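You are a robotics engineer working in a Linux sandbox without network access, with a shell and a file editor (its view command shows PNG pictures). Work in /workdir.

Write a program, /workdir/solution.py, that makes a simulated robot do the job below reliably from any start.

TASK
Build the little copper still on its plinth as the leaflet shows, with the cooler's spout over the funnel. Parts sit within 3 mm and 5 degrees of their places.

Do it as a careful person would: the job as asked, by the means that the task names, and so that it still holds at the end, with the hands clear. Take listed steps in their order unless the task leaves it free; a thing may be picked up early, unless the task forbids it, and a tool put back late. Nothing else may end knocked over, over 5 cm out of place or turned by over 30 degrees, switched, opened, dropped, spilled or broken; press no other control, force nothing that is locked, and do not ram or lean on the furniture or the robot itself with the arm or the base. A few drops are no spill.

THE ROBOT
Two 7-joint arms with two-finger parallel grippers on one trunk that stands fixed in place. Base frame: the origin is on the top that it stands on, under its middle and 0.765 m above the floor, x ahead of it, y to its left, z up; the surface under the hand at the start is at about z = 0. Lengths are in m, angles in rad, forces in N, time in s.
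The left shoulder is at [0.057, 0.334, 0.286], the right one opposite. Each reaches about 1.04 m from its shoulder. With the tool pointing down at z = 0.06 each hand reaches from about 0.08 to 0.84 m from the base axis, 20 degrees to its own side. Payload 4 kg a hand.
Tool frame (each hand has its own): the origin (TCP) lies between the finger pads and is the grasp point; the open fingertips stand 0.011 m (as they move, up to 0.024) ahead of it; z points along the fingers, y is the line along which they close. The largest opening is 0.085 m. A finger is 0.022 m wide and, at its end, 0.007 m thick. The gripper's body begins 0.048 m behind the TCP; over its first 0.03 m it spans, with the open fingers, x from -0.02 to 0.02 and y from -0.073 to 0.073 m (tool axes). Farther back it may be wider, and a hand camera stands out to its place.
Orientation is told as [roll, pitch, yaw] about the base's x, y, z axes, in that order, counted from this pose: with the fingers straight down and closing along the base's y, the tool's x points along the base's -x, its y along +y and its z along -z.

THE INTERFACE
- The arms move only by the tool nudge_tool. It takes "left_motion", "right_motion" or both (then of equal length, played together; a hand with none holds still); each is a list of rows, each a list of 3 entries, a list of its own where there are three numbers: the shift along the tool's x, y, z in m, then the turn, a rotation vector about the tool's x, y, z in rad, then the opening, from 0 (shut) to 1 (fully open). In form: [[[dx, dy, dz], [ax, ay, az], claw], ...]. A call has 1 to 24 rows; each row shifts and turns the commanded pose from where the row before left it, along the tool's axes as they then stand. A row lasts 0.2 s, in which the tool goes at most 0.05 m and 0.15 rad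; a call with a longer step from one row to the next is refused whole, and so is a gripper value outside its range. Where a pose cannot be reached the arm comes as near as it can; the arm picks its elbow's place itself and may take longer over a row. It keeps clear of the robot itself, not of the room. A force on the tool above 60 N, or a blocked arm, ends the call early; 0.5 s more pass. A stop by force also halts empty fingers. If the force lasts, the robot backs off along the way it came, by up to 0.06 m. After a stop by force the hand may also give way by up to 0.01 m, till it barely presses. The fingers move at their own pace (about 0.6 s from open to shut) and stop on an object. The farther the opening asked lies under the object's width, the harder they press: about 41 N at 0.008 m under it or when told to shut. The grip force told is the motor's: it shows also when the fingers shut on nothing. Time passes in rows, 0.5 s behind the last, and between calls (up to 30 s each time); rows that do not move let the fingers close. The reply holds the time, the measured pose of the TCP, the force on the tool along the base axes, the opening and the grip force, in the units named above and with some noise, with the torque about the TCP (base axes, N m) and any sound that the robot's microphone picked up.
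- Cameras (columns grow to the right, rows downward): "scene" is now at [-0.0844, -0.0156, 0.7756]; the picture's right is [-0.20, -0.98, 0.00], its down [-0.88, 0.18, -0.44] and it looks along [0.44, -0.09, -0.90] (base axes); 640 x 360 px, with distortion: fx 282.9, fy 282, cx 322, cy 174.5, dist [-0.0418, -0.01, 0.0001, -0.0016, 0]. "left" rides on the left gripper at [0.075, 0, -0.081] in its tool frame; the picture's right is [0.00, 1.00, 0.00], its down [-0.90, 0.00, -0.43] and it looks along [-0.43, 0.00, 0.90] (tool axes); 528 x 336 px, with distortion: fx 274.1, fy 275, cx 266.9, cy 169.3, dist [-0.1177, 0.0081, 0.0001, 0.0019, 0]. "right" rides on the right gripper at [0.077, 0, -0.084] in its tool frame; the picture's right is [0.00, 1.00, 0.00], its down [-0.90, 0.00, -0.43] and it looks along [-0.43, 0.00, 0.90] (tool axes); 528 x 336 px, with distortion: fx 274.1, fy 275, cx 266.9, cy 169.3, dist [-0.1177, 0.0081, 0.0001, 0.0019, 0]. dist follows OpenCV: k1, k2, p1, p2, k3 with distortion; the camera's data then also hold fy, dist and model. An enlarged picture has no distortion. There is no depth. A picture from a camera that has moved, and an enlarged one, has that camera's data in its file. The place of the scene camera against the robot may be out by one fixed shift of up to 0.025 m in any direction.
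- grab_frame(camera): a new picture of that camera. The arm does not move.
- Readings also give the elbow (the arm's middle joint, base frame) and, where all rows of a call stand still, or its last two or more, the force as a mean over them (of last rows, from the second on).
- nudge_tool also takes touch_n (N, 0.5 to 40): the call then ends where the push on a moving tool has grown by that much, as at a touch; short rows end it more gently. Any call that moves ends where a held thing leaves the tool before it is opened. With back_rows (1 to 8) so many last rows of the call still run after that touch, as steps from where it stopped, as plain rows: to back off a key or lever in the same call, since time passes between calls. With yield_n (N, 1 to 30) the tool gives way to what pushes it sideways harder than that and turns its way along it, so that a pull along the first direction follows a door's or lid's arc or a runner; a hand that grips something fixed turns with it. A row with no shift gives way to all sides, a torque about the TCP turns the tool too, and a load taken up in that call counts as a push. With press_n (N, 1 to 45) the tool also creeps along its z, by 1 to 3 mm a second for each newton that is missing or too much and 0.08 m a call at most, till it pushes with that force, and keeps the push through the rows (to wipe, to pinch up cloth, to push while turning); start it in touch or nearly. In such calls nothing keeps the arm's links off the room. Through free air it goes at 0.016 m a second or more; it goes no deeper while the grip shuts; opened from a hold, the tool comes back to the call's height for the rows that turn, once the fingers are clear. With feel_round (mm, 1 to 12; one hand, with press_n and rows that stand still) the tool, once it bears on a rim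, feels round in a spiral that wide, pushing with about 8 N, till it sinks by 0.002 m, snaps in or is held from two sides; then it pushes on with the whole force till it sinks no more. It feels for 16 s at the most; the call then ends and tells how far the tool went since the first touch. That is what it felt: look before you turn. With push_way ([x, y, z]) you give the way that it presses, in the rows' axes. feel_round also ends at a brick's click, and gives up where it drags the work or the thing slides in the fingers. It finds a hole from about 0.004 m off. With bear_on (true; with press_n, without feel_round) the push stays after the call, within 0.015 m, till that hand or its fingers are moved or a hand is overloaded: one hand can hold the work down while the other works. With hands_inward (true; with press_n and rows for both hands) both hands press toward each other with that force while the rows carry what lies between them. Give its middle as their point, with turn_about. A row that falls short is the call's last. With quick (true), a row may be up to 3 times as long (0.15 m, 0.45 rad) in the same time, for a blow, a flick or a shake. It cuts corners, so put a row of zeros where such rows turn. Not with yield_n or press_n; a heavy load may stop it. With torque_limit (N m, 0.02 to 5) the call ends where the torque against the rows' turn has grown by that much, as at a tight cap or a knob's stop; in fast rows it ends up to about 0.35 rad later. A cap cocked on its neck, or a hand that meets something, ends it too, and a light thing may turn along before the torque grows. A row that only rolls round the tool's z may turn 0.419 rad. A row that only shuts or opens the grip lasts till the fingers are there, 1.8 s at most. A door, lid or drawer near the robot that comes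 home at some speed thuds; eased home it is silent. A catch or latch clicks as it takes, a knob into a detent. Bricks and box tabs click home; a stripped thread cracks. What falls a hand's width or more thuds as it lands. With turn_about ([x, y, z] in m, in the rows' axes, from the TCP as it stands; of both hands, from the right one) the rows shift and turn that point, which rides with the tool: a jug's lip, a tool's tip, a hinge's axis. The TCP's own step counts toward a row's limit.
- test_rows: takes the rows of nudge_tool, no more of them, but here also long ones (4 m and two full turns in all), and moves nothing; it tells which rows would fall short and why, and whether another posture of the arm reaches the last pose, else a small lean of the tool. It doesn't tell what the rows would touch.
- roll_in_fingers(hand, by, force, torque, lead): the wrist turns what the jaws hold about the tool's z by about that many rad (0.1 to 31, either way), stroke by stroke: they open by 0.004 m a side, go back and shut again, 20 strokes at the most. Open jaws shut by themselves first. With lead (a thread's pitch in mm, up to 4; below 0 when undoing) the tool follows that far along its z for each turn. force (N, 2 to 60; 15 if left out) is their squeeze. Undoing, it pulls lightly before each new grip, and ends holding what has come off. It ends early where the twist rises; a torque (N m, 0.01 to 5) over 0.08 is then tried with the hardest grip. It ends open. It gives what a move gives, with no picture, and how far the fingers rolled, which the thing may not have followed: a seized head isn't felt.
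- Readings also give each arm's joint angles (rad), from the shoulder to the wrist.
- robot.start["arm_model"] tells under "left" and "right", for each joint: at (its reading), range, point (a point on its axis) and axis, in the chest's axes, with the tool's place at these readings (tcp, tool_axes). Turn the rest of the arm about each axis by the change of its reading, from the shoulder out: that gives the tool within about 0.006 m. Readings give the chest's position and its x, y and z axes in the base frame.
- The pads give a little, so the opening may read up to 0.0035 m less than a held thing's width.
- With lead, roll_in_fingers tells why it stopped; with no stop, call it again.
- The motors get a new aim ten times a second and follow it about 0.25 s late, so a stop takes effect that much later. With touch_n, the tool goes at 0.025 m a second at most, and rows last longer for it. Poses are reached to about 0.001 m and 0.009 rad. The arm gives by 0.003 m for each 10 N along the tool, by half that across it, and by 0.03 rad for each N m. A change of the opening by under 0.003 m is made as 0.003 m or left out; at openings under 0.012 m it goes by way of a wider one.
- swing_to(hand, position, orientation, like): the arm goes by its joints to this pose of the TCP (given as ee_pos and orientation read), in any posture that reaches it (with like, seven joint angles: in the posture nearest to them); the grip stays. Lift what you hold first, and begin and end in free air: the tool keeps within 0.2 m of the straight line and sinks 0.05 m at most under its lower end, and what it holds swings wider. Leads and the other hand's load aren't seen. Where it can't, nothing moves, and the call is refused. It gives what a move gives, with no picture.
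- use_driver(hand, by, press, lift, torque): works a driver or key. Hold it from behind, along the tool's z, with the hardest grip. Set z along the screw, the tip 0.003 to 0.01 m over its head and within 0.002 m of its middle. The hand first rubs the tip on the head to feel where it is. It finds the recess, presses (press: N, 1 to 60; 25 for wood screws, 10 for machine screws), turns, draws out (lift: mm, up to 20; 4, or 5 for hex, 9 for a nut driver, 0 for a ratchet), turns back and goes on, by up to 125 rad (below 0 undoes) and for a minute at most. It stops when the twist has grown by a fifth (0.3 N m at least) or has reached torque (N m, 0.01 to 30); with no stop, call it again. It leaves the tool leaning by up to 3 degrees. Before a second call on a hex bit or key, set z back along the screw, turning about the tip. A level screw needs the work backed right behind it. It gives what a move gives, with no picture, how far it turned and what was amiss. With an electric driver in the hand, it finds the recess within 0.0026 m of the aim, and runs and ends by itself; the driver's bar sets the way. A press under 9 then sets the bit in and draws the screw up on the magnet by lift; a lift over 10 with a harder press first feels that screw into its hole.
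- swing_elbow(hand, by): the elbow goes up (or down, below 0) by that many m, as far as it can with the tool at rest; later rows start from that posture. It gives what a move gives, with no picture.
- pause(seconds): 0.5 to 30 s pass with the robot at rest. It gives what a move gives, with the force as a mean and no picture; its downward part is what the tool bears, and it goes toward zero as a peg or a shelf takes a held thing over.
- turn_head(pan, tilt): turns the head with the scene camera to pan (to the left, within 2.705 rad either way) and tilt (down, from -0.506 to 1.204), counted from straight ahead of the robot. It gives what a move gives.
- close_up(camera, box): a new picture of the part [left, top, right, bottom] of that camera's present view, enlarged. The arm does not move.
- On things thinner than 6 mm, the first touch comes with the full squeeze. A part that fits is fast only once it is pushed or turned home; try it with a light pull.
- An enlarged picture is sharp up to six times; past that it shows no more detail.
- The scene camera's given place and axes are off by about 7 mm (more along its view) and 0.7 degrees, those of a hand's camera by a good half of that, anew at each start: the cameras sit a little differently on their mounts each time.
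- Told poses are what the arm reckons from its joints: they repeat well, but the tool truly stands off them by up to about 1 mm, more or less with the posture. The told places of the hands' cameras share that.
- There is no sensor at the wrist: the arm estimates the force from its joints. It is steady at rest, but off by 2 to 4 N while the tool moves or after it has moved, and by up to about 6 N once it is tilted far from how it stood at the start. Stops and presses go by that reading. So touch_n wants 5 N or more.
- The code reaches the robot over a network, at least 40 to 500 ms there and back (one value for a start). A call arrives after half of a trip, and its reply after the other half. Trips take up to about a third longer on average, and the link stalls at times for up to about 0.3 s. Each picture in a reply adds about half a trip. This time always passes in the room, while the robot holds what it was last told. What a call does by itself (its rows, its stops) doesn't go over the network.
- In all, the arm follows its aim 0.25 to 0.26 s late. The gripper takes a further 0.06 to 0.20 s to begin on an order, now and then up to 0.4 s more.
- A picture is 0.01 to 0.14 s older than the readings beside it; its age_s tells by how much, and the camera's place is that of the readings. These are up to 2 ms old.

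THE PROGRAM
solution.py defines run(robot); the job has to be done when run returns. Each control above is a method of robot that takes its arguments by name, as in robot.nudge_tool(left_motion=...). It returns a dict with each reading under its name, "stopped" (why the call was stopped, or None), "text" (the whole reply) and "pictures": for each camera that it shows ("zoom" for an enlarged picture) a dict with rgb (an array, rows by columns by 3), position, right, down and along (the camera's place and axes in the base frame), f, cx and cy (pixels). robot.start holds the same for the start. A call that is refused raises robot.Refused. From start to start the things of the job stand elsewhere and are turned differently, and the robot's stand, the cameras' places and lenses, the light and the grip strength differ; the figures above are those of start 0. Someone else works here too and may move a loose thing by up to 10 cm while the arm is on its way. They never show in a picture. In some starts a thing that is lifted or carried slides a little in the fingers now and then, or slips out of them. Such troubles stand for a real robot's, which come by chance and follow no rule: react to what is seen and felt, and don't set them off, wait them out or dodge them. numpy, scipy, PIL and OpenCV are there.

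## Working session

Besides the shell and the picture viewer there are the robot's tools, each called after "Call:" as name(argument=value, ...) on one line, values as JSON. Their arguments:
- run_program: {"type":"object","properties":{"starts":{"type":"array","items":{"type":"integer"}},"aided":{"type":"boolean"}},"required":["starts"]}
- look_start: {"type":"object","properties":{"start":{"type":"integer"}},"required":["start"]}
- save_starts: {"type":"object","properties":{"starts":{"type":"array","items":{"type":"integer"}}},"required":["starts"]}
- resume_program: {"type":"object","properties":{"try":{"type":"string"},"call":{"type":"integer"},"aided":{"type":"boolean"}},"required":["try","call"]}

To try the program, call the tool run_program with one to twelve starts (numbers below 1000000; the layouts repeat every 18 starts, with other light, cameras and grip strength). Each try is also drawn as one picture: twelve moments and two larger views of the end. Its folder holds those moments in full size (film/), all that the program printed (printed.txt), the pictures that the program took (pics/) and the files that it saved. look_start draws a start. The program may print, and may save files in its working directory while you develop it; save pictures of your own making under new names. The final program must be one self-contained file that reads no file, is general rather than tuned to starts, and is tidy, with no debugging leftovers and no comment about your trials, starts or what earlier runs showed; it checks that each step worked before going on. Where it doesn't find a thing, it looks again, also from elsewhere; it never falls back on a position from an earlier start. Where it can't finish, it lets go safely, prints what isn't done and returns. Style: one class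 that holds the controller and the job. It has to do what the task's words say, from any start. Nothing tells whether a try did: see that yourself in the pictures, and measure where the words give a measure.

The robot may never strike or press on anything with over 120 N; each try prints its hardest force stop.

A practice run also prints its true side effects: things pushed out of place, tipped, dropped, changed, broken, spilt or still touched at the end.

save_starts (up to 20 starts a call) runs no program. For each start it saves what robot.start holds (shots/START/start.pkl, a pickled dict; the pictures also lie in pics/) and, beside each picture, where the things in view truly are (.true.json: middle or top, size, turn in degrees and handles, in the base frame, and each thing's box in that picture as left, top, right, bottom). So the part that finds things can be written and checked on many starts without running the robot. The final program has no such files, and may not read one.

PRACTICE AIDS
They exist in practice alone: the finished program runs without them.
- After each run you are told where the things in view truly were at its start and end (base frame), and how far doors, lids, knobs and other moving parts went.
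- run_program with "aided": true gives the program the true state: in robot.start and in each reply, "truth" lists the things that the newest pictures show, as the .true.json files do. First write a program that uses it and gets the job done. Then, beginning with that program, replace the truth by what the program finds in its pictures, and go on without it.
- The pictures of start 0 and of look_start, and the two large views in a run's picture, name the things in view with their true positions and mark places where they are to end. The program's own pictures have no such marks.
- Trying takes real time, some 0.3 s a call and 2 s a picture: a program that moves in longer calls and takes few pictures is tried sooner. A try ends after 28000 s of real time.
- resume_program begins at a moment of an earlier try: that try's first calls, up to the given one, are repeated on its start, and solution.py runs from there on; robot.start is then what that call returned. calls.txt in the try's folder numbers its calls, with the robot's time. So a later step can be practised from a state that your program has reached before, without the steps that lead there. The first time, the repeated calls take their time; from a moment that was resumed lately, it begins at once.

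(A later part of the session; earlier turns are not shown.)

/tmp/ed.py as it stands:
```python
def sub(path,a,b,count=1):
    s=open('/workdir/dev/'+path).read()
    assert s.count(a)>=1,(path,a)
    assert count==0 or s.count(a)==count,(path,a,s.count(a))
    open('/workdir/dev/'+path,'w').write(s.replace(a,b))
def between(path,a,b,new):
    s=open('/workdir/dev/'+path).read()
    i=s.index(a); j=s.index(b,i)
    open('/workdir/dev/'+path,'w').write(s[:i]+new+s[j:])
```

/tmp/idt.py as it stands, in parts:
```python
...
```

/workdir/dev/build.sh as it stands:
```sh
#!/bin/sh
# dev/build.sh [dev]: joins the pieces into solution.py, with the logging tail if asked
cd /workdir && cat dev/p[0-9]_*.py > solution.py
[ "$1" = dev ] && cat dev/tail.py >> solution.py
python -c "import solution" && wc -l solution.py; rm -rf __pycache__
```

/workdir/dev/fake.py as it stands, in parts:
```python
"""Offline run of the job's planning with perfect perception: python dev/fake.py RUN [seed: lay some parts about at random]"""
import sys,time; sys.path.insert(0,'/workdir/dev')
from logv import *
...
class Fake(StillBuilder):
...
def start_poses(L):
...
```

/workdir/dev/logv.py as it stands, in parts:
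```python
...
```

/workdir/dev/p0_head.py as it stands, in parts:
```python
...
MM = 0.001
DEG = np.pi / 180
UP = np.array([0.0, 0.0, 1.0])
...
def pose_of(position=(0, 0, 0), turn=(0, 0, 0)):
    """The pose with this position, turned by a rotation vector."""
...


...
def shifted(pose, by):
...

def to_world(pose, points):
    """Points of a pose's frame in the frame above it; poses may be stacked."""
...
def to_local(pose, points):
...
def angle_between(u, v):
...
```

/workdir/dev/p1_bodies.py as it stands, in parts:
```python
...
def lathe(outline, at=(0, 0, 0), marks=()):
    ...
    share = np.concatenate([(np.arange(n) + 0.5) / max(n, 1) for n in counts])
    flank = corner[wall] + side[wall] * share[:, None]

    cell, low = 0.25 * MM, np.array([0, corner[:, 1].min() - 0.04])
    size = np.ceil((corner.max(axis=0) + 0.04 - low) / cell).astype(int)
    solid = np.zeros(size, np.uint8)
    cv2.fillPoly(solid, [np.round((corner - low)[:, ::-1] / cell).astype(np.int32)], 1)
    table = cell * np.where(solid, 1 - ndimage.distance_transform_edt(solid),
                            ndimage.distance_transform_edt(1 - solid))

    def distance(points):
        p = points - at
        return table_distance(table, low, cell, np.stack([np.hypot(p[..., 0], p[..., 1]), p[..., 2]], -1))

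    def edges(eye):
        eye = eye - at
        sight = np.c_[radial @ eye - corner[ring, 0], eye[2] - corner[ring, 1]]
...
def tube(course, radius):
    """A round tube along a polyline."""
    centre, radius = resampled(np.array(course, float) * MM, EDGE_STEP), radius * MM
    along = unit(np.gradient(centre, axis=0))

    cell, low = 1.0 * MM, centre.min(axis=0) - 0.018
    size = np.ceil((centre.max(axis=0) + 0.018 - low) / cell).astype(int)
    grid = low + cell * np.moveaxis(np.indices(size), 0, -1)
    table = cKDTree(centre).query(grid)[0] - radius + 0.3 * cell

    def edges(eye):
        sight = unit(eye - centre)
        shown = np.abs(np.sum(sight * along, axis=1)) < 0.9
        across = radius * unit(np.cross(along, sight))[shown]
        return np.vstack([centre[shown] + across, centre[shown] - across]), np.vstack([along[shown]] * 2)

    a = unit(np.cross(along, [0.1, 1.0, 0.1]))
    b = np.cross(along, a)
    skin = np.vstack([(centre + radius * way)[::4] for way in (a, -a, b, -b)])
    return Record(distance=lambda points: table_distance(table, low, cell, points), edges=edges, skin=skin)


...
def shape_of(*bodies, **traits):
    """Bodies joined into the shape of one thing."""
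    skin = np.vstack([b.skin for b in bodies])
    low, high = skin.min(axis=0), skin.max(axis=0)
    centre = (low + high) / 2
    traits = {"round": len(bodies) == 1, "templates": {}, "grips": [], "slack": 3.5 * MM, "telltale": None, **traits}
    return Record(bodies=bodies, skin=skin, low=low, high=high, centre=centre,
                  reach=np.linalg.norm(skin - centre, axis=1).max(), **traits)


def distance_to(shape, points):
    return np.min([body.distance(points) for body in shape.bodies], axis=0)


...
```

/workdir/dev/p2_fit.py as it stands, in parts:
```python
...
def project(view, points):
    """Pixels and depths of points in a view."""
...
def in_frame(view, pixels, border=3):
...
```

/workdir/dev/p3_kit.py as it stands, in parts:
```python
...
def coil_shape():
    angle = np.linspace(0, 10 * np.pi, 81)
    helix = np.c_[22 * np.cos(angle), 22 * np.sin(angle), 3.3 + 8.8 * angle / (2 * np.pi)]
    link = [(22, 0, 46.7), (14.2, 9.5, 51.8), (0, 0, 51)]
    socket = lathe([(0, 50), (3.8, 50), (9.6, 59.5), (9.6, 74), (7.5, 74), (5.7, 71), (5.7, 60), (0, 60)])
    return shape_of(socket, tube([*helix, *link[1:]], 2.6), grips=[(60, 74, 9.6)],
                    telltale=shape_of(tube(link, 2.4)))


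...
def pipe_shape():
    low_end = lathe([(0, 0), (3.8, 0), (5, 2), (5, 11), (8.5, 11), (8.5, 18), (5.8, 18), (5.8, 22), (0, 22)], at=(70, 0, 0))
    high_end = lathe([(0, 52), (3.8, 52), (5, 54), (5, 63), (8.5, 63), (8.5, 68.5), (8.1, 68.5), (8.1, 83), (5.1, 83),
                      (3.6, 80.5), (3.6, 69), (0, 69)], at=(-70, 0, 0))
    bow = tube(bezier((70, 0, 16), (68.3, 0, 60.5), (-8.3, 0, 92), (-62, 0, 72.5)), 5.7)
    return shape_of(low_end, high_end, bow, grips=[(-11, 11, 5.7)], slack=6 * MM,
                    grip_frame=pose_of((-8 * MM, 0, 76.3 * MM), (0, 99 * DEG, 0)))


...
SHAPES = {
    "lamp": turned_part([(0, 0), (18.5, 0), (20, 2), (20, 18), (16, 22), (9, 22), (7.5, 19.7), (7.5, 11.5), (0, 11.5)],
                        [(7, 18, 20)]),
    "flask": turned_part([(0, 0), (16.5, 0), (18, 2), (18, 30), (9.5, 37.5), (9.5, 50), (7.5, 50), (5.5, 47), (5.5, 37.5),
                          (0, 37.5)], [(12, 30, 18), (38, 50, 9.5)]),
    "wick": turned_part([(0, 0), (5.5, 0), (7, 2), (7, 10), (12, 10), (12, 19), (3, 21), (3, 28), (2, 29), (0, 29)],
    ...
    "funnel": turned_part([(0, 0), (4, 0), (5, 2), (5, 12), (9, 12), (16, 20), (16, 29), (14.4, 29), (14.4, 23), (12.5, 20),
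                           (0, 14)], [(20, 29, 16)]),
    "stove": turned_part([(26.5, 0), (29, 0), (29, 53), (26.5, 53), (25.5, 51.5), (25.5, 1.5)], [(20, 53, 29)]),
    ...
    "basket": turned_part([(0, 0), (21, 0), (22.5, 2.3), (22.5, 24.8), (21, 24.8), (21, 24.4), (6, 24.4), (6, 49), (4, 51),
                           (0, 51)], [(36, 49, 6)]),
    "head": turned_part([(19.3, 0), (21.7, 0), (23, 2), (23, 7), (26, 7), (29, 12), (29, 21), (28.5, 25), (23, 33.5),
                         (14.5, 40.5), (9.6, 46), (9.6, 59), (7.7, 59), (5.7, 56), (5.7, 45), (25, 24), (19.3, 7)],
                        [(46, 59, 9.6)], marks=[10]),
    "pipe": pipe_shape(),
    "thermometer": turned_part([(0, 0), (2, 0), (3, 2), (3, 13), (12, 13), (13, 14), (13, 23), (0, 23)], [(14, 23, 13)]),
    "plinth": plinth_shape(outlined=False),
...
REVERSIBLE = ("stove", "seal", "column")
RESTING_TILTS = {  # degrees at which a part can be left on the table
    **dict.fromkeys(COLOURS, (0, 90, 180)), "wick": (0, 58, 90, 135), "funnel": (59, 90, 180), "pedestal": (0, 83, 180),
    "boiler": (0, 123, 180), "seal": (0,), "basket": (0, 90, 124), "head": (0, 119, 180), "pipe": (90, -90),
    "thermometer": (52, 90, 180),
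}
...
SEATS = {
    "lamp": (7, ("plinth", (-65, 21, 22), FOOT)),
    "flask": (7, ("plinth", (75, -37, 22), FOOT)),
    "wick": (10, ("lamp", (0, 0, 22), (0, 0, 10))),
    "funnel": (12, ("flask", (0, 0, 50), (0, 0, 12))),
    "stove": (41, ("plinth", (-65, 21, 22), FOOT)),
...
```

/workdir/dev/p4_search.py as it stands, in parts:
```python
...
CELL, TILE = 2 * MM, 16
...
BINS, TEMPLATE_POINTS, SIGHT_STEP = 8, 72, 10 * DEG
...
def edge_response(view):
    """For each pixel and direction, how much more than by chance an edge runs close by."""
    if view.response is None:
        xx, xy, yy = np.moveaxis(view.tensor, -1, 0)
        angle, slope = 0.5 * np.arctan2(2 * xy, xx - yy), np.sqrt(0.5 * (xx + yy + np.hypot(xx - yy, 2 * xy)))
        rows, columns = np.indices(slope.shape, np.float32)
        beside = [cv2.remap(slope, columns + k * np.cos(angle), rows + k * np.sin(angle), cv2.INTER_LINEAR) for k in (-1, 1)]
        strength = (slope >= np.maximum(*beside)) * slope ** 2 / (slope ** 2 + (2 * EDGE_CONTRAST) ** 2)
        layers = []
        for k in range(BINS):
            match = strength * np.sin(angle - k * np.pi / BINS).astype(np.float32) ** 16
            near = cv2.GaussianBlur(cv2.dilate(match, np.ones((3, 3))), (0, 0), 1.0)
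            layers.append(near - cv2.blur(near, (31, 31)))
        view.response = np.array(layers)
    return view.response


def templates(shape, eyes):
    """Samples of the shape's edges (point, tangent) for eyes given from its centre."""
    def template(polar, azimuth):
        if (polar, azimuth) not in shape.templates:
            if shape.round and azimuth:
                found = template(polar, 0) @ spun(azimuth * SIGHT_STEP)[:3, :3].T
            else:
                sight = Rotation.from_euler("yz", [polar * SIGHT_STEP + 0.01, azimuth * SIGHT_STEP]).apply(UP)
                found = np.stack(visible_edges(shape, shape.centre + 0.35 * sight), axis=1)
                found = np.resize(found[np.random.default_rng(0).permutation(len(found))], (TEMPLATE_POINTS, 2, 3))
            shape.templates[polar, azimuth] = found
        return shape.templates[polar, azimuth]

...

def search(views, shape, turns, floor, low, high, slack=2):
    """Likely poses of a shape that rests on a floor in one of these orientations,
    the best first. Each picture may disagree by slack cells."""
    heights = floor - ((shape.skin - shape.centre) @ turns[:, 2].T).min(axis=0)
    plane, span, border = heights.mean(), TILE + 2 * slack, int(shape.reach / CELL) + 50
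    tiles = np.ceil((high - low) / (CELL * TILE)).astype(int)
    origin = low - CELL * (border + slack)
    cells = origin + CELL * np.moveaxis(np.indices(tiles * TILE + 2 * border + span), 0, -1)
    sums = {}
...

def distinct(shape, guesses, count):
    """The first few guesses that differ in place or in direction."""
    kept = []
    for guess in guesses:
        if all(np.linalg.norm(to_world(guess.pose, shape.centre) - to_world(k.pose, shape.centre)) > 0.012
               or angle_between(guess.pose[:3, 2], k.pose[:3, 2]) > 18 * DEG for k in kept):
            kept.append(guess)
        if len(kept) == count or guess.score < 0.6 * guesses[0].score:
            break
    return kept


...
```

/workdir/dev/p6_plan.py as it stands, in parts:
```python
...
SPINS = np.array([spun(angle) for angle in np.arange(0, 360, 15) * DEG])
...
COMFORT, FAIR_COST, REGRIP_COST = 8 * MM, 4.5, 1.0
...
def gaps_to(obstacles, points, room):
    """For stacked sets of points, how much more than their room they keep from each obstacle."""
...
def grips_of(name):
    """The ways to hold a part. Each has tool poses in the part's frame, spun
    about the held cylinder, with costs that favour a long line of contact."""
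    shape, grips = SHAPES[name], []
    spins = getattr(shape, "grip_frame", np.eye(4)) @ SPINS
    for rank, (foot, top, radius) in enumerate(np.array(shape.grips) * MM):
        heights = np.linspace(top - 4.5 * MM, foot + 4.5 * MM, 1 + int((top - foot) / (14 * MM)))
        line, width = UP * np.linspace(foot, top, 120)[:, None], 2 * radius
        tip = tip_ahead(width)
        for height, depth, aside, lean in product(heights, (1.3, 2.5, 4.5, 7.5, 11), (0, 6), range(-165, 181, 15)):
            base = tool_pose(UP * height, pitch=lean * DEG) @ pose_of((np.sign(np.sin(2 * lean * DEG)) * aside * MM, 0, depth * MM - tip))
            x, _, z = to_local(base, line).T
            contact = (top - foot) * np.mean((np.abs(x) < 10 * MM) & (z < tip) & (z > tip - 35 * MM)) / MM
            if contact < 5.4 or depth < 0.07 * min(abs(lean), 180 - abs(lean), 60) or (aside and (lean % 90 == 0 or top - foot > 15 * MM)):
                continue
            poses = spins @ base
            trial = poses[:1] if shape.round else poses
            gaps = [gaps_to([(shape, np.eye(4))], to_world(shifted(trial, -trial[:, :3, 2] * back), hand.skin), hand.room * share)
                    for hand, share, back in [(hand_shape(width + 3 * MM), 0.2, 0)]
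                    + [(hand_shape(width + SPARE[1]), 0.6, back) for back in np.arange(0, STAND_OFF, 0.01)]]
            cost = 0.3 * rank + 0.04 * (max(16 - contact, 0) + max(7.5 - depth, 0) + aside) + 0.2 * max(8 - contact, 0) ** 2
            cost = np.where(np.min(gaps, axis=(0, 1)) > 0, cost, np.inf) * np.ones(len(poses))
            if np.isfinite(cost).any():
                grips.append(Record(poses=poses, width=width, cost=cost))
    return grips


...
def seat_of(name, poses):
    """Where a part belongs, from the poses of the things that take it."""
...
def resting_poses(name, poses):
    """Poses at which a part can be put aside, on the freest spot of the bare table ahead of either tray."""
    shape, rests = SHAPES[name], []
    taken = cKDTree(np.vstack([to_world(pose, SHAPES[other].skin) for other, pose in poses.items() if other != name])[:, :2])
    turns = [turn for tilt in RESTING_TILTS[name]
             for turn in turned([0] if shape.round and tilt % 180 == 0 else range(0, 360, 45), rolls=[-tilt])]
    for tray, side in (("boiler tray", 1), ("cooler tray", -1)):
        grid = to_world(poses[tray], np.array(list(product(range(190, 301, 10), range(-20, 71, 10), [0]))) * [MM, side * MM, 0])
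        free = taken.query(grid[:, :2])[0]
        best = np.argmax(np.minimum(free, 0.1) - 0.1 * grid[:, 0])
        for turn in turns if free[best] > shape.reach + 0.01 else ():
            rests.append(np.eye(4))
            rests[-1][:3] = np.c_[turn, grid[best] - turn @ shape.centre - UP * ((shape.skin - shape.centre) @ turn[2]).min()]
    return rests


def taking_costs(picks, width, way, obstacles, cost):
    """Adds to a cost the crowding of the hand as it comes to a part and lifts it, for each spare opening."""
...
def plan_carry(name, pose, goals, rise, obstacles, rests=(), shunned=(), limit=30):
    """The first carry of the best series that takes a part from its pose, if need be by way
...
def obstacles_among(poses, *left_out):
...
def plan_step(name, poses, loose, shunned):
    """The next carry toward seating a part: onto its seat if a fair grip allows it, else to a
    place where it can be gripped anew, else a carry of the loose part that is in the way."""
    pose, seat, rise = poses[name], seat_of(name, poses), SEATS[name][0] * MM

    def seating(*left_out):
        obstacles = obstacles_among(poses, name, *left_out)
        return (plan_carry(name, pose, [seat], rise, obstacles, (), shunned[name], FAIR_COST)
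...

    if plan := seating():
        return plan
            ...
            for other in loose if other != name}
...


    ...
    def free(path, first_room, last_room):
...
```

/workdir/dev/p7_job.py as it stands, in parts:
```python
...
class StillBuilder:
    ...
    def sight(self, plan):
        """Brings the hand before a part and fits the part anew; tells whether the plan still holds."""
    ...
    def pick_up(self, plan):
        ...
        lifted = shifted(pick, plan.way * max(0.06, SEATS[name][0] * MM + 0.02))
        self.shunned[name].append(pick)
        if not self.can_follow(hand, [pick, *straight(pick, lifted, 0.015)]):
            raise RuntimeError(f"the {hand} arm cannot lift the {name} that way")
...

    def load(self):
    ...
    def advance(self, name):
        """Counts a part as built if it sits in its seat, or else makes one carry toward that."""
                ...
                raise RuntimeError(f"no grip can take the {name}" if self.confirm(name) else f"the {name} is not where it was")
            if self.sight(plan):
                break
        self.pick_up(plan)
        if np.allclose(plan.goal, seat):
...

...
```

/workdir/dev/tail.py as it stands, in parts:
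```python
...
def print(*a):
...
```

```bash
cd /tmp && export OMP_NUM_THREADS=1 OPENBLAS_NUM_THREADS=1 && python - <<'EOF'
from ed import *
between('p4_search.py',"def search(views","def distinct(",'''def laid_flat(view, origin, size):
    """A view's edge response, laid onto a level grid of cells that begins at the origin."""
    axes = view.camera[:3, :3].T @ np.c_[[0, CELL, 0], [CELL, 0, 0], origin - view.camera[:3, 3]]
    warp = np.vstack([view.f * axes[:2] + np.outer(view.middle, axes[2]), axes[2]])
    return np.array([cv2.warpPerspective(layer, warp, size[::-1].tolist(), flags=cv2.WARP_INVERSE_MAP | cv2.INTER_LINEAR)
                     for layer in edge_response(view).astype(np.int16)], np.int8)


def search(views, shape, turns, floor, low, high, slack=2):
    """Likely poses of a shape that rests on a floor in one of these orientations,
    the best first. Each picture may disagree by slack cells."""
    heights = floor - ((shape.skin - shape.centre) @ turns[:, 2].T).min(axis=0)
    plane, span, border = heights.mean(), TILE + 2 * slack, int(shape.reach / CELL) + 50
    tiles = np.ceil((high - low) / (CELL * TILE)).astype(int)
    origin, size = low - CELL * (border + slack), tiles * TILE + 2 * border + span
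    windows = [np.lib.stride_tricks.sliding_window_view(laid_flat(view, np.r_[origin, plane], size), (span, span), axis=(1, 2))
               for view in views]
    found = []
    for tile in np.ndindex(*tiles):
        middle = low + CELL * (TILE * np.array(tile) + (TILE - 1) / 2)
        centres = np.c_[np.tile(middle, (len(turns), 1)), heights]
        total, count = np.zeros((len(turns), TILE, TILE)), np.full(len(turns), TEMPLATE_POINTS)
        for view, window in zip(views, windows):
            eye, (pixel, depth) = view.camera[:3, 3], project(view, np.r_[middle, plane])
            if not in_frame(view, pixel, -0.7 * view.f * shape.reach / depth):
                continue
            edges = templates(shape, np.einsum("nij,ni->nj", turns, eye - centres))
            points = (edges[:, :, 0] - shape.centre) @ turns.transpose(0, 2, 1) + centres[:, None]
            seen = project(view, points)[0]
            along = project(view, points + 1e-4 * edges[:, :, 1] @ turns.transpose(0, 2, 1))[0] - seen
            layer = np.round(np.arctan2(along[..., 1], along[..., 0]) * BINS / np.pi).astype(int) % BINS
            ground = eye[:2] + (points[..., :2] - eye[:2]) * (eye[2] - plane) / np.maximum(eye[2] - points[..., 2:], 0.01)
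            at = np.clip(np.round((ground - origin) / CELL - (span - 1) / 2).astype(int), 0, size - span)
            score = window[layer, at[..., 0], at[..., 1]].sum(axis=1, dtype=np.int16)
            loose = cv2.dilate(score.reshape(-1, span), np.ones((2 * slack + 1,) * 2)).reshape(score.shape)
            total += (0.8 * loose + 0.2 * score)[:, slack:slack + TILE, slack:slack + TILE]
            count += in_frame(view, seen).sum(axis=1)
        score = total.max(axis=(1, 2)) / (100 * count)
        for k in np.argsort(-score)[:max(3, 60 // tiles.prod())]:
            place = low + CELL * (TILE * np.array(tile) + np.unravel_index(total[k].argmax(), (TILE, TILE)))
            found.append(Record(pose=posed(shape, turns[k], np.r_[place, heights[k]]), score=score[k]))
    return sorted(found, key=lambda f: -f.score)


''')
sub('p4_search.py',"view.response = np.array(layers)","view.response = np.round(100 * np.array(layers)).astype(np.int8)")
sub('p4_search.py','''"""For each pixel and direction, how much more than by chance an edge runs close by."""''','''"""For each pixel and direction, how much more (in percent) than by chance an edge runs close by."""''')
sub('p1_bodies.py','''def distance_to(shape''','''def posed(shape, axes, centre):
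    """The pose that gives a shape these axes and this centre."""
    return np.vstack([np.c_[axes, centre - axes @ shape.centre], [0, 0, 0, 1]])


def distance_to(shape''')
sub('p6_plan.py','''        for turn in turns if free[best] > shape.reach + 0.01 else ():
            rests.append(np.eye(4))
            rests[-1][:3] = np.c_[turn, grid[best] - turn @ shape.centre - UP * ((shape.skin - shape.centre) @ turn[2]).min()]
''','''        if free[best] > shape.reach + 0.01:
            rests += [posed(shape, turn, grid[best] - UP * ((shape.skin - shape.centre) @ turn[2]).min()) for turn in turns]
''')
sub('p1_bodies.py','''                            ndimage.distance_transform_edt(1 - solid))''','''                            ndimage.distance_transform_edt(1 - solid)).astype(np.float32)''')
sub('p1_bodies.py',"table = cKDTree(centre).query(grid)[0] - radius + 0.3 * cell","table = np.array([cKDTree(centre).query(sheet)[0] - radius + 0.3 * cell for sheet in grid], np.float32)")
sub('p4_search.py',"found = np.resize(found[np.random.default_rng(0).permutation(len(found))], (TEMPLATE_POINTS, 2, 3))","found = found[np.resize(np.random.default_rng(0).permutation(len(found)), TEMPLATE_POINTS)] if len(found) else np.zeros((TEMPLATE_POINTS, 2, 3))")
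EOF
cd /workdir; python -c "
import resource,numpy,cv2
from scipy import ndimage
from scipy.spatial import ConvexHull, cKDTree
from scipy.spatial.transform import Rotation
print('libs',resource.getrusage(0).ru_maxrss//1024)"; time python /tmp/mem.py
```

```text
libs 77
(10, 10)
import (169, 134)
load (169, 134)
views (173, 173)
plinth (222, 222)
ident (241, 242)
pipe (273, 219)
grips (273, 220)
real	3m29.022s
user	3m4.939s
sys	0m1.127s
```

```bash
cd /tmp && export OMP_NUM_THREADS=1 OPENBLAS_NUM_THREADS=1 && python - <<'EOF'
from ed import *
sub('p4_search.py',"found = found[np.resize(np.random.default_rng(0).permutation(len(found)), TEMPLATE_POINTS)] if len(found) else np.zeros((TEMPLATE_POINTS, 2, 3))","found = np.resize(np.random.default_rng(0).permutation(found), (TEMPLATE_POINTS, 2, 3)).copy()")
EOF
cd /workdir; (python /tmp/idt.py 018_start3 018_start4 019_start17 > /tmp/a.txt 2>&1 &) ; python /tmp/idt.py 018_start9 018_start12 019_start13; sleep 20; cat /tmp/a.txt
```

```text
018_start9 60s lamp 0.49 flas 0.63 wick 0.62 funn 0.71 stov 0.45 pede 0.67 boil 0.52 tub 0.58 seal 0.49 coil 0.53 colu 0.48 bask 0.50 head 0.62 pipe 0.53 ther 0.54
018_start12 50s lamp 0.70 flas 0.46 wick 0.72 funn 0.59 stov 0.56 pede 0.55 boil 0.61 tub 0.53 seal 0.72 coil 0.47 colu 0.74 bask 0.65 head 0.52 pipe 0.46 ther 0.77
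019_start13 51s lamp 0.64 flas 0.51 wick 0.64 funn 0.65 stov 0.54 pede 0.53 boil 0.50 tub 0.55 seal 0.65 coil 0.43 colu 0.61 bask 0.50 head 0.53 pipe 0.47 ther 0.75
018_start3 75s lamp 0.67 flas 0.69 wick 0.61 funn 0.79 stov 0.55 pede 0.60 boil 0.67 tub 0.65 seal 0.70 coil 0.51 colu 0.68 bask 0.64 head 0.68 pipe 0.51 ther 0.62
018_start4 60s lamp 0.59 flas 0.63 wick 0.44 funn 0.70 stov 0.62 pede 0.65 boil 0.68 tub 0.59 seal 0.54 coil 0.54 colu 0.63 bask 0.57 head 0.65 pipe 0.49 ther 0.57
```

```bash
cd /tmp && export OMP_NUM_THREADS=1 OPENBLAS_NUM_THREADS=1 && python - <<'EOF'
from ed import *
sub('p7_job.py',"""            if self.sight(plan):
                break
""","""            self.shunned[plan.name].append(self.poses[plan.name] @ plan.grip)
            if self.sight(plan):
                break
            self.shunned[plan.name].pop()
""")
sub('p7_job.py',"        self.shunned[name].append(pick)\n","")
EOF
cd /workdir; dev/build.sh dev
(timeout 560 python dev/fake.py 018_start4:1 018_start5:2 018_start9:3 018_start11:4 019_start6:5 019_start13:6 019_start16:7 019_start17:8 > /tmp/a.txt 2>&1 &) ; timeout 560 python dev/fake.py 019_start3:11 013_start0:12 013_start10:13 014_start1:14 014_start2:15 018_start11:16 019_start6:17 019_start13:18; sleep 10; cat /tmp/a.txt
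```

```text
1805 solution.py
019_start3:11
  laid flask 180 [0.42 0.16] 0.008
  laid basket 124 [ 0.34 -0.02] 0.022
  laid pipe 90 [ 0.25 -0.39] 0.008
no grip can take the pipe
no grip can take the pipe
no grip can take the pipe
no grip can take the pipe
no grip can take the pipe
no grip can take the pipe
no grip can take the pipe
Not built in: pipe, thermometer
   lampR2 flasL6 flasR3 wickR4 funnL1 stovL1 pedeR2 boilL0 tubR0 sealR4 coilR1 coluL0 baskR5 baskR2 headR0 | unwinds 0 room 0.03 43s
013_start0:12
  laid funnel 59 [ 0.23 -0.3 ] 0.008
  laid tub 180 [0.15 0.43] 0
  laid thermometer 90 [0.48 0.43] 0
The still is built.
   lampR2 flasL1 wickR4 funnL4 stovL1 pedeR1 boilL0 tubL5 tubL2 sealL4 coilR1 coluL0 baskL1 headR0 pipeR0 therL3 | unwinds 0 room 0.01 22s
013_start10:13
  laid head 180 [0.17 0.43] 0
  laid basket 90 [0.47 0.47] 0
  laid thermometer 90 [0.29 0.02] 0.022
no grip can take the head
no grip can take the head
no grip can take the head
no grip can take the head
no grip can take the head
no grip can take the head
no grip can take the head
Not built in: head, pipe, thermometer
   lampR2 flasL1 wickR4 funnR0 stovL1 pedeR1 boilL0 tubR0 sealL4 coilR1 coluL0 baskL3 | unwinds 0 room 0.04 17s
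014_start1:14
  laid coil 180 [0.37 0.05] 0
  laid flask 180 [0.16 0.14] 0
  laid basket 90 [ 0.34 -0.08] 0.022
no grip can take the coil
no grip can take the coil
no grip can take the coil
no grip can take the coil
no grip can take the coil
no grip can take the coil
no grip can take the coil
Not built in: coil, column, basket, head, pipe, thermometer
   lampR2 flasR6 flasR2 wickR3 funnR2 stovL1 pedeR1 boilL0 tubR0 sealL3 | unwinds 0 room 0.03 37s
014_start2:15
  laid coil 180 [0.3  0.46] 0
  laid head 180 [ 0.23 -0.29] 0.008
  laid column 0 [0.17 0.12] 0
no grip can take the coil
no grip can take the coil
no grip can take the coil
no grip can take the coil
no grip can take the coil
no grip can take the coil
no grip can take the coil
Not built in: coil, column, basket, head, pipe, thermometer
   lampR3 flasR2 wickR3 funnL1 stovL1 pedeR1 boilL0 tubR0 sealL4 | unwinds 0 room 0.04 21s
018_start11:16
  laid tub 0 [ 0.36 -0.46] 0
  laid head 0 [0.16 0.29] 0
  laid pipe -90 [0.45 0.39] 0
no grip can take the pipe
no grip can take the pipe
no grip can take the pipe
no grip can take the pipe
no grip can take the pipe
no grip can take the pipe
no grip can take the pipe
Not built in: pipe, thermometer
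   lampR2 flasL1 wickR3 funnL1 stovL1 pedeR0 boilL0 tubR0 sealL4 coilR0 coluL0 baskL1 headR1 | unwinds 0 room 0.04 19s
019_start6:17
  laid basket 90 [ 0.22 -0.11] 0.022
  laid flask 180 [ 0.41 -0.47] 0
  laid coil 180 [0.15 0.06] 0
no grip can take the coil
no grip can take the coil
no grip can take the coil
no grip can take the coil
no grip can take the coil
no grip can take the coil
no grip can take the coil
Not built in: coil, column, basket, head, pipe, thermometer
   lampL2 flasR6 flasR3 flasR2 wickR3 funnR1 stovL1 pedeR1 boilL0 tubR0 sealL3 | unwinds 0 room 0.03 33s
019_start13:18
  laid basket 90 [ 0.42 -0.47] 0
  laid pedestal 0 [ 0.19 -0.12] 0.008
  laid funnel 180 [ 0.45 -0.36] 0
no grip can take the funnel
no grip can take the funnel
no grip can take the funnel
no grip can take the funnel
no grip can take the funnel
no grip can take the funnel
no grip can take the funnel
Not built in: funnel, stove, pedestal, boiler, tub, seal, coil, column, basket, head, pipe, thermometer
   lampR2 flasL0 wickR3 | unwinds 0 room 0.04 14s
018_start4:1
  laid tub 0 [ 0.34 -0.45] 0.008
  laid boiler 180 [ 0.21 -0.23] 0.022
  laid basket 0 [0.31 0.46] 0
the right hand finds no free way
the right hand finds no free way
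the right hand finds no free way
the right hand finds no free way
the right hand finds no free way
the right hand finds no free way
the right hand finds no free way
Not built in: flask, wick, funnel, stove, pedestal, boiler, tub, seal, coil, column, basket, head, pipe, thermometer
   lampR2 flasR6 flasR2 flasR2 flasR2 flasR2 flasR2 flasR2 flasR3 | unwinds 0 room 0.11 35s
018_start5:2
  laid funnel 180 [0.36 0.22] 0.008
  laid flask 0 [ 0.19 -0.06] 0
  laid column 180 [ 0.28 -0.3 ] 0.008
no grip can take the funnel
no grip can take the funnel
no grip can take the funnel
no grip can take the funnel
no grip can take the funnel
no grip can take the funnel
no grip can take the funnel
Not built in: funnel, stove, pedestal, boiler, tub, seal, coil, column, basket, head, pipe, thermometer
   lampR2 flasL0 wickR3 | unwinds 0 room 0.16 15s
018_start9:3
  laid flask 180 [ 0.17 -0.06] 0
  laid wick 90 [ 0.4  -0.37] 0.008
  laid column 90 [ 0.33 -0.07] 0.022
the left hand finds no free way
the left hand finds no free way
the left hand finds no free way
the left hand finds no free way
the left hand finds no free way
the left hand finds no free way
the right hand finds no free way
Not built in: lamp, flask, wick, funnel, stove, pedestal, boiler, tub, seal, coil, column, basket, head, pipe, thermometer
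   lampL2 lampL2 lampL2 lampL2 lampL2 lampL2 lampR2 | unwinds 0 room 0.04 28s
018_start11:4
  laid coil 180 [ 0.36 -0.12] 0
  laid thermometer 180 [ 0.31 -0.07] 0.022
  laid pipe 90 [ 0.38 -0.35] 0.008
no grip can take the coil
no grip can take the coil
no grip can take the coil
no grip can take the coil
no grip can take the coil
no grip can take the coil
no grip can take the coil
Not built in: coil, column, basket, head, pipe, thermometer
   lampR2 flasL1 wickR3 funnL1 stovL1 pedeR0 boilL0 tubR1 sealL4 | unwinds 0 room 0.04 41s
019_start6:5
  laid basket 90 [ 0.16 -0.11] 0
  laid seal 0 [ 0.16 -0.43] 0
  laid lamp 0 [ 0.38 -0.42] 0
no grip can take the seal
no grip can take the seal
no grip can take the seal
no grip can take the seal
no grip can take the seal
no grip can take the seal
no grip can take the seal
Not built in: seal, coil, column, basket, head, pipe, thermometer
   lampR1 flasL0 wickR3 funnR1 stovL1 pedeR1 boilL0 tubR0 | unwinds 0 room 0.03 11s
019_start13:6
  laid pedestal 180 [ 0.45 -0.47] 0
  laid thermometer 180 [ 0.42 -0.43] 0
  laid tub 90 [ 0.21 -0.  ] 0
the left hand finds no free way
the left hand finds no free way
no grip can take the thermometer
no grip can take the thermometer
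no grip can take the thermometer
no grip can take the thermometer
no grip can take the thermometer
no grip can take the thermometer
no grip can take the thermometer
Not built in: thermometer
   lampR2 tubR2 flasL0 wickR3 funnL1 stovL1 pedeL7 pedeL2 pedeL3 pedeL3 boilL0 tubR0 sealL3 coilR1 coluL0 baskL1 headR0 pipeR0 | unwinds 0 room 0.04 62s
019_start16:7
  laid head 180 [ 0.43 -0.03] 0
  laid seal 0 [0.43 0.12] 0
  laid column 0 [ 0.22 -0.33] 0.008
no grip can take the head
no grip can take the head
no grip can take the head
no grip can take the head
no grip can take the head
no grip can take the head
no grip can take the head
Not built in: head, pipe, thermometer
   lampR2 flasR1 wickR3 funnL1 stovL1 pedeR1 boilL0 tubR0 sealR3 coilR1 coluR1 baskL1 | unwinds 0 room 0.03 15s
```

```bash
cd /tmp && export OMP_NUM_THREADS=1 OPENBLAS_NUM_THREADS=1 && python - <<'EOF'
from ed import *
import numpy as np
P=np.array([(70, 0, 16), (68.3, 0, 60.5), (-8.3, 0, 92), (-62, 0, 72.5)],float)
for t in (0.12,0.15,0.18,0.2,0.25):
    p=(1-t)**3*P[0]+3*(1-t)**2*t*P[1]+3*(1-t)*t*t*P[2]+t**3*P[3]; d=3*(1-t)**2*(P[1]-P[0])+6*(1-t)*t*(P[2]-P[1])+3*t*t*(P[3]-P[2])
    print(t,p.round(1),np.degrees(np.arctan2(d[0],d[2])).round(1))
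sub('p3_kit.py',"""    return shape_of(low_end, high_end, bow, grips=[(-11, 11, 5.7)], slack=6 * MM,
                    grip_frame=pose_of((-8 * MM, 0, 76.3 * MM), (0, 99 * DEG, 0)))""","""    frames = [pose_of((x * MM, 0, z * MM), (0, slope * DEG, 0)) for x, z, slope in ((-8, 76.3, 99), (62.6, 38.5, -32))]
    return shape_of(low_end, high_end, bow, grips=[(-11, 11, 5.7), (-9, 9, 5.7)], grip_frames=frames, slack=6 * MM)""")
sub('p3_kit.py',"grips=[(60, 74, 9.6)],","grips=[(60, 74, 9.6), (8, 44, 24.6)],")
sub('p3_kit.py',"[(20, 29, 16)])","[(20, 29, 16), (2, 12, 5)])")
sub('p3_kit.py',"[(36, 49, 6)])","[(36, 49, 6), (3, 24, 22.5)])")
sub('p3_kit.py',"[(46, 59, 9.6)], marks","[(46, 59, 9.6), (12, 22, 29)], marks")
sub('p3_kit.py',"[(14, 23, 13)])","[(14, 23, 13), (2, 13, 3)])")
sub('p1_bodies.py','''"grips": [], "slack"''','''"grips": [], "grip_frames": [np.eye(4)] * 2, "slack"''')
sub('p6_plan.py','''    spins = getattr(shape, "grip_frame", np.eye(4)) @ SPINS
''','')
sub('p6_plan.py',"poses = spins @ base","poses = shape.grip_frames[rank] @ SPINS @ base")
between('p6_plan.py',"    def seating(*left_out):","    if plan := seating():",'''    descent = to_world(np.array([shifted(seat, UP * height) for height in np.linspace(0, rise + 0.05, 8)]), SHAPES[name].skin)

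    def seating(*left_out):
        obstacles = obstacles_among(poses, name, *left_out)
        if np.any(gaps_to([(SHAPES[other], poses[other]) for other in set(loose) - {name, *left_out}], descent, 10 * MM) < 0):
            return None
        return (plan_carry(name, pose, [seat], rise, obstacles, (), shunned[name], FAIR_COST)
                or plan_carry(name, pose, [seat], rise, obstacles, resting_poses(name, poses), shunned[name]))

''')
sub('p6_plan.py',"SEATS[name][0] * MM\n\n    descent","SEATS[name][0] * MM\n    descent")
EOF
cd /workdir; cat > dev/fallen.py <<'EOF'
"""Offline: each part fallen in each resting tilt at some spots; plays its carries. python dev/fallen.py RUN part..."""
import sys; sys.path.insert(0,'/workdir/dev')
from fake import *
L=load(sys.argv[1]); base=start_poses(L); rng=np.random.default_rng(0)
for name in sys.argv[2:]:
    S=SHAPES[name]; order=list(SEATS); k=order.index(name)
    poses=dict(base)
    for n in order[:k]: poses[n]=seat_of(n,poses)
    home=to_world(base[name],S.centre)[:2]; seat=seat_of(name,poses)[:2,3]
    for tilt in RESTING_TILTS[name]:
        if tilt==0 and name!='seal' or tilt==180 and name in REVERSIBLE+('head','coil'): continue
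        out=[]; t=time.time()
        while len(out)<5:
            c=np.r_[home+(seat-home)*rng.uniform(0,1)+rng.normal(size=2)*0.04,0]
            P=posed(S,Rotation.from_euler('xz',[tilt,rng.uniform(0,360)],degrees=True).as_matrix(),c); P[2,3]-=to_world(P,S.skin)[:,2].min()
            obs=obstacles_among(poses,name)
            for z in (0,8*MM,22*MM):
                g=gaps_to(obs,to_world(shifted(P,UP*(z+0.3*MM)),S.skin)[None],0)[:,0]
                if g.min()>0: break
            else: continue
            fl=[i for i in range(len(obs)) if g[i]<2*MM]
            if not((z==0 and not fl) or (z>0 and len(fl)==1 and not obs[fl[0]][0].grips and distance_to(obs[fl[0]][0],to_local(obs[fl[0]][1],c+UP*z/2))<0)): continue
            b=Fake(L,{**poses,name:shifted(P,UP*z)}); b.built=order[:k]; res='long'
            for _ in range(8):
                try: b.advance(name)
                except RuntimeError as e: res='FAIL(%s @%.2f,%.2f)'%(str(e)[:7]+str(e)[-8:],c[0],c[1]); break
                if name in b.built: res=''; break
            out.append('+'.join(x[4:] if x[:4]==name[:4] else x for x in b.log)+res)
        print(name,tilt,' | '.join(out),'%.0fs'%(time.time()-t),flush=True)
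EOF
(timeout 570 python dev/fallen.py 013_start0 pipe thermometer head basket column coil seal > /tmp/a.txt 2>&1 &) ; timeout 570 python dev/fallen.py 013_start0 funnel lamp flask wick stove pedestal boiler tub; sleep 2; cat /tmp/a.txt
```

```text
0.12 [66.3  0.  31.4] -24.1
0.15 [64.5  0.  35. ] -28.9
0.18 [62.4  0.  38.5] -33.5
0.2 [60.8  0.  40.8] -36.3
0.25 [56.2  0.  46.3] -42.8
funnel 59 FAIL(no gripe funnel @0.27,-0.03) | L2 | R1 | FAIL(no gripe funnel @0.32,-0.14) | R2 25s
funnel 90 L3+L1 | FAIL(no gripe funnel @0.23,-0.14) | FAIL(no gripe funnel @0.23,-0.15) | L3+L1 | FAIL(no gripe funnel @0.33,-0.14) 22s
funnel 180 FAIL(no gripe funnel @0.30,-0.20) | FAIL(no gripe funnel @0.28,-0.02) | FAIL(no gripe funnel @0.26,-0.19) | FAIL(no gripe funnel @0.27,-0.21) | FAIL(no gripe funnel @0.28,-0.15) 6s
lamp 90 L5+L1 | L5+L1 | R5+R1 | L5+L1 | L6+L5 19s
lamp 180 R11+R6+R5+R1 | L11+L6+L5 | L11+L6+L5 | L11+L6+L5 | L11+L6+L5 36s
flask 90 L3 | R2 | L2 | L3 | L2 6s
flask 180 R6+R3 | R6+R3 | R6+R3 | R6+R3 | R6+R3 19s
wick 58 L5+L2 | R6+R2 | L6+L2 | L9FAIL(the leffree way @0.26,0.08) | L5+L2 43s
wick 90 R10+R5+R2 | R12+R8+R5+R2 | L13+L8+L5+L2 | L9+L5+L2 | R9+R5 61s
wick 135 R12+R8+R5+R2 | coluL0+L14+R8+R5+R2 | L12+R8+R5+R2 | L12+L8+L5+L2 | R14+R12+R8+R5 90s
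stove 90 L2 | L2 | L2 | L2 | L4+L2 12s
pedestal 83 L2 | R4 | L2 | R2 | R2 12s
pedestal 180 tubR0+R5+L2 | R5+L2 | L7FAIL(the leffree way @0.17,-0.44) | R5+L2 | FAIL(the rigfree way @0.22,-0.11) 36s
boiler 123 L4 | L4 | L4 | L4 | FAIL(no gripe boiler @0.41,0.30) 3s
boiler 180 FAIL(no gripe boiler @0.41,0.29) | FAIL(no gripe boiler @0.39,0.29) | FAIL(no gripe boiler @0.40,0.27) | FAIL(no gripe boiler @0.40,0.31) | FAIL(no gripe boiler @0.37,0.34) 4s
tub 90 tubR3 | tubL4+tubL0 | tubR3 | tubR2 | tubL4 41s
tub 180 tubL8+tubL5+tubL2 | tubR5+tubR3+tubR2 | tubL6+tubL5+tubL2 | tubL6+tubL5+tubL2 | tubL6+tubL5+tubL2 82s
pipe 90 FAIL(no gripthe pipe @0.34,-0.07) | FAIL(no gripthe pipe @0.31,-0.08) | FAIL(no gripthe pipe @0.31,-0.01) | FAIL(no gripthe pipe @0.29,-0.17) | FAIL(no gripthe pipe @0.34,-0.08) 25s
pipe -90 FAIL(no gripthe pipe @0.35,-0.00) | FAIL(no gripthe pipe @0.28,0.02) | FAIL(no gripthe pipe @0.29,-0.08) | FAIL(no gripthe pipe @0.42,-0.18) | FAIL(no gripthe pipe @0.32,-0.07) 11s
thermometer 52 L2 | L3 | L3 | L3 | L2 12s
thermometer 90 L4 | L3 | L4 | L5 | L3 6s
thermometer 180 FAIL(no griprmometer @0.42,0.22) | FAIL(no griprmometer @0.28,0.13) | FAIL(no griprmometer @0.40,0.07) | FAIL(no griprmometer @0.35,0.20) | FAIL(no griprmometer @0.29,0.13) 3s
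head 119 L5 | R6+R4 | L7+L4 | L6 | FAIL(no gripthe head @0.34,0.02) 27s
basket 90 L4+L3 | L4+L2 | L3 | L6+L3 | L3 41s
basket 124 L5+L3 | L4+L2 | L4+L2 | L7+L4+L3 | L5+L2 41s
column 90 L2 | L3+L2 | FAIL(no gripe column @0.29,-0.01) | L3 | L2 32s
coil 90 R7+R0 | R3+L0 | L4+L0 | R6+R0 | R3+R0 81s
seal 0 R4 | L4 | R4 | L3 | L3 7s
```

```bash
cd /workdir && export OMP_NUM_THREADS=1 OPENBLAS_NUM_THREADS=1 && cat > /tmp/g.py <<'EOF'
import sys; sys.path.insert(0,'/workdir/dev')
from fake import *
for name in ('funnel','thermometer','pipe'):
    S=SHAPES[name]; G=grips_of(name)
    print(name,'grips by width/lean:',sorted(Counter((round(g.width*1000),int(round(angle_between(g.poses[0][:3,2],-S.grip_frames[0 if name!='pipe' or g.cost.min()<0.3 else 1][:3,2])/DEG))) for g in G).items()))
    for tilt in RESTING_TILTS[name]:
        P=posed(S,Rotation.from_euler('x',tilt,degrees=True).as_matrix(),np.array([0.45,0.3,0])); P[2,3]-=to_world(P,S.skin)[:,2].min()
        ok=Counter()
        for g in G:
            T=P@g.poses; c=taking_costs(T,g.width,UP,[],g.cost+np.where(T[:,2,2]<0.2,0,np.inf)).min(0)
            for k in np.flatnonzero(np.isfinite(c)): ok[(round(g.width*1000),int(round(angle_between(g.poses[k][:3,2],-UP)/DEG/5)*5))]+=1
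        print('  tilt',tilt,sorted(ok))
EOF
python /tmp/g.py
```

```text
funnel grips by width/lean: [((10, 165), 8), ((10, 180), 2), ((32, 0), 5), ((32, 15), 20), ((32, 30), 16), ((32, 45), 12), ((32, 60), 12), ((32, 75), 12), ((32, 90), 6), ((32, 105), 12), ((32, 120), 12), ((32, 135), 12), ((32, 150), 16), ((32, 165), 20), ((32, 180), 5)]
  tilt 59 [(32, 0), (32, 15), (32, 30), (32, 45), (32, 60), (32, 75), (32, 90), (32, 105), (32, 120)]
  tilt 90 [(32, 30), (32, 45), (32, 60), (32, 75), (32, 90), (32, 105), (32, 120), (32, 135), (32, 150)]
  tilt 180 [(10, 165), (10, 180), (32, 165), (32, 180)]
thermometer grips by width/lean: [((6, 165), 2), ((6, 180), 2), ((26, 0), 5), ((26, 15), 20), ((26, 30), 16), ((26, 45), 12), ((26, 60), 12), ((26, 75), 12), ((26, 90), 6), ((26, 105), 12), ((26, 120), 12), ((26, 135), 12), ((26, 150), 16), ((26, 165), 20), ((26, 180), 5)]
  tilt 52 [(26, 0), (26, 15), (26, 30), (26, 45), (26, 60), (26, 75), (26, 90), (26, 105)]
  tilt 90 [(26, 30), (26, 45), (26, 60), (26, 75), (26, 90), (26, 105), (26, 120), (26, 135), (26, 150)]
  tilt 180 [(6, 165), (6, 180), (26, 165), (26, 180)]
pipe grips by width/lean: [((11, 0), 9), ((11, 4), 1), ((11, 15), 34), ((11, 19), 2), ((11, 30), 28), ((11, 34), 2), ((11, 45), 22), ((11, 60), 24), ((11, 64), 2), ((11, 75), 24), ((11, 79), 2), ((11, 86), 1), ((11, 90), 24), ((11, 94), 1), ((11, 101), 2), ((11, 105), 24), ((11, 116), 3), ((11, 120), 24), ((11, 131), 2), ((11, 135), 22), ((11, 146), 3), ((11, 150), 24), ((11, 161), 2), ((11, 165), 2), ((11, 176), 1)]
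  tilt 90 [(11, 90)]
  tilt -90 [(11, 90)]
```

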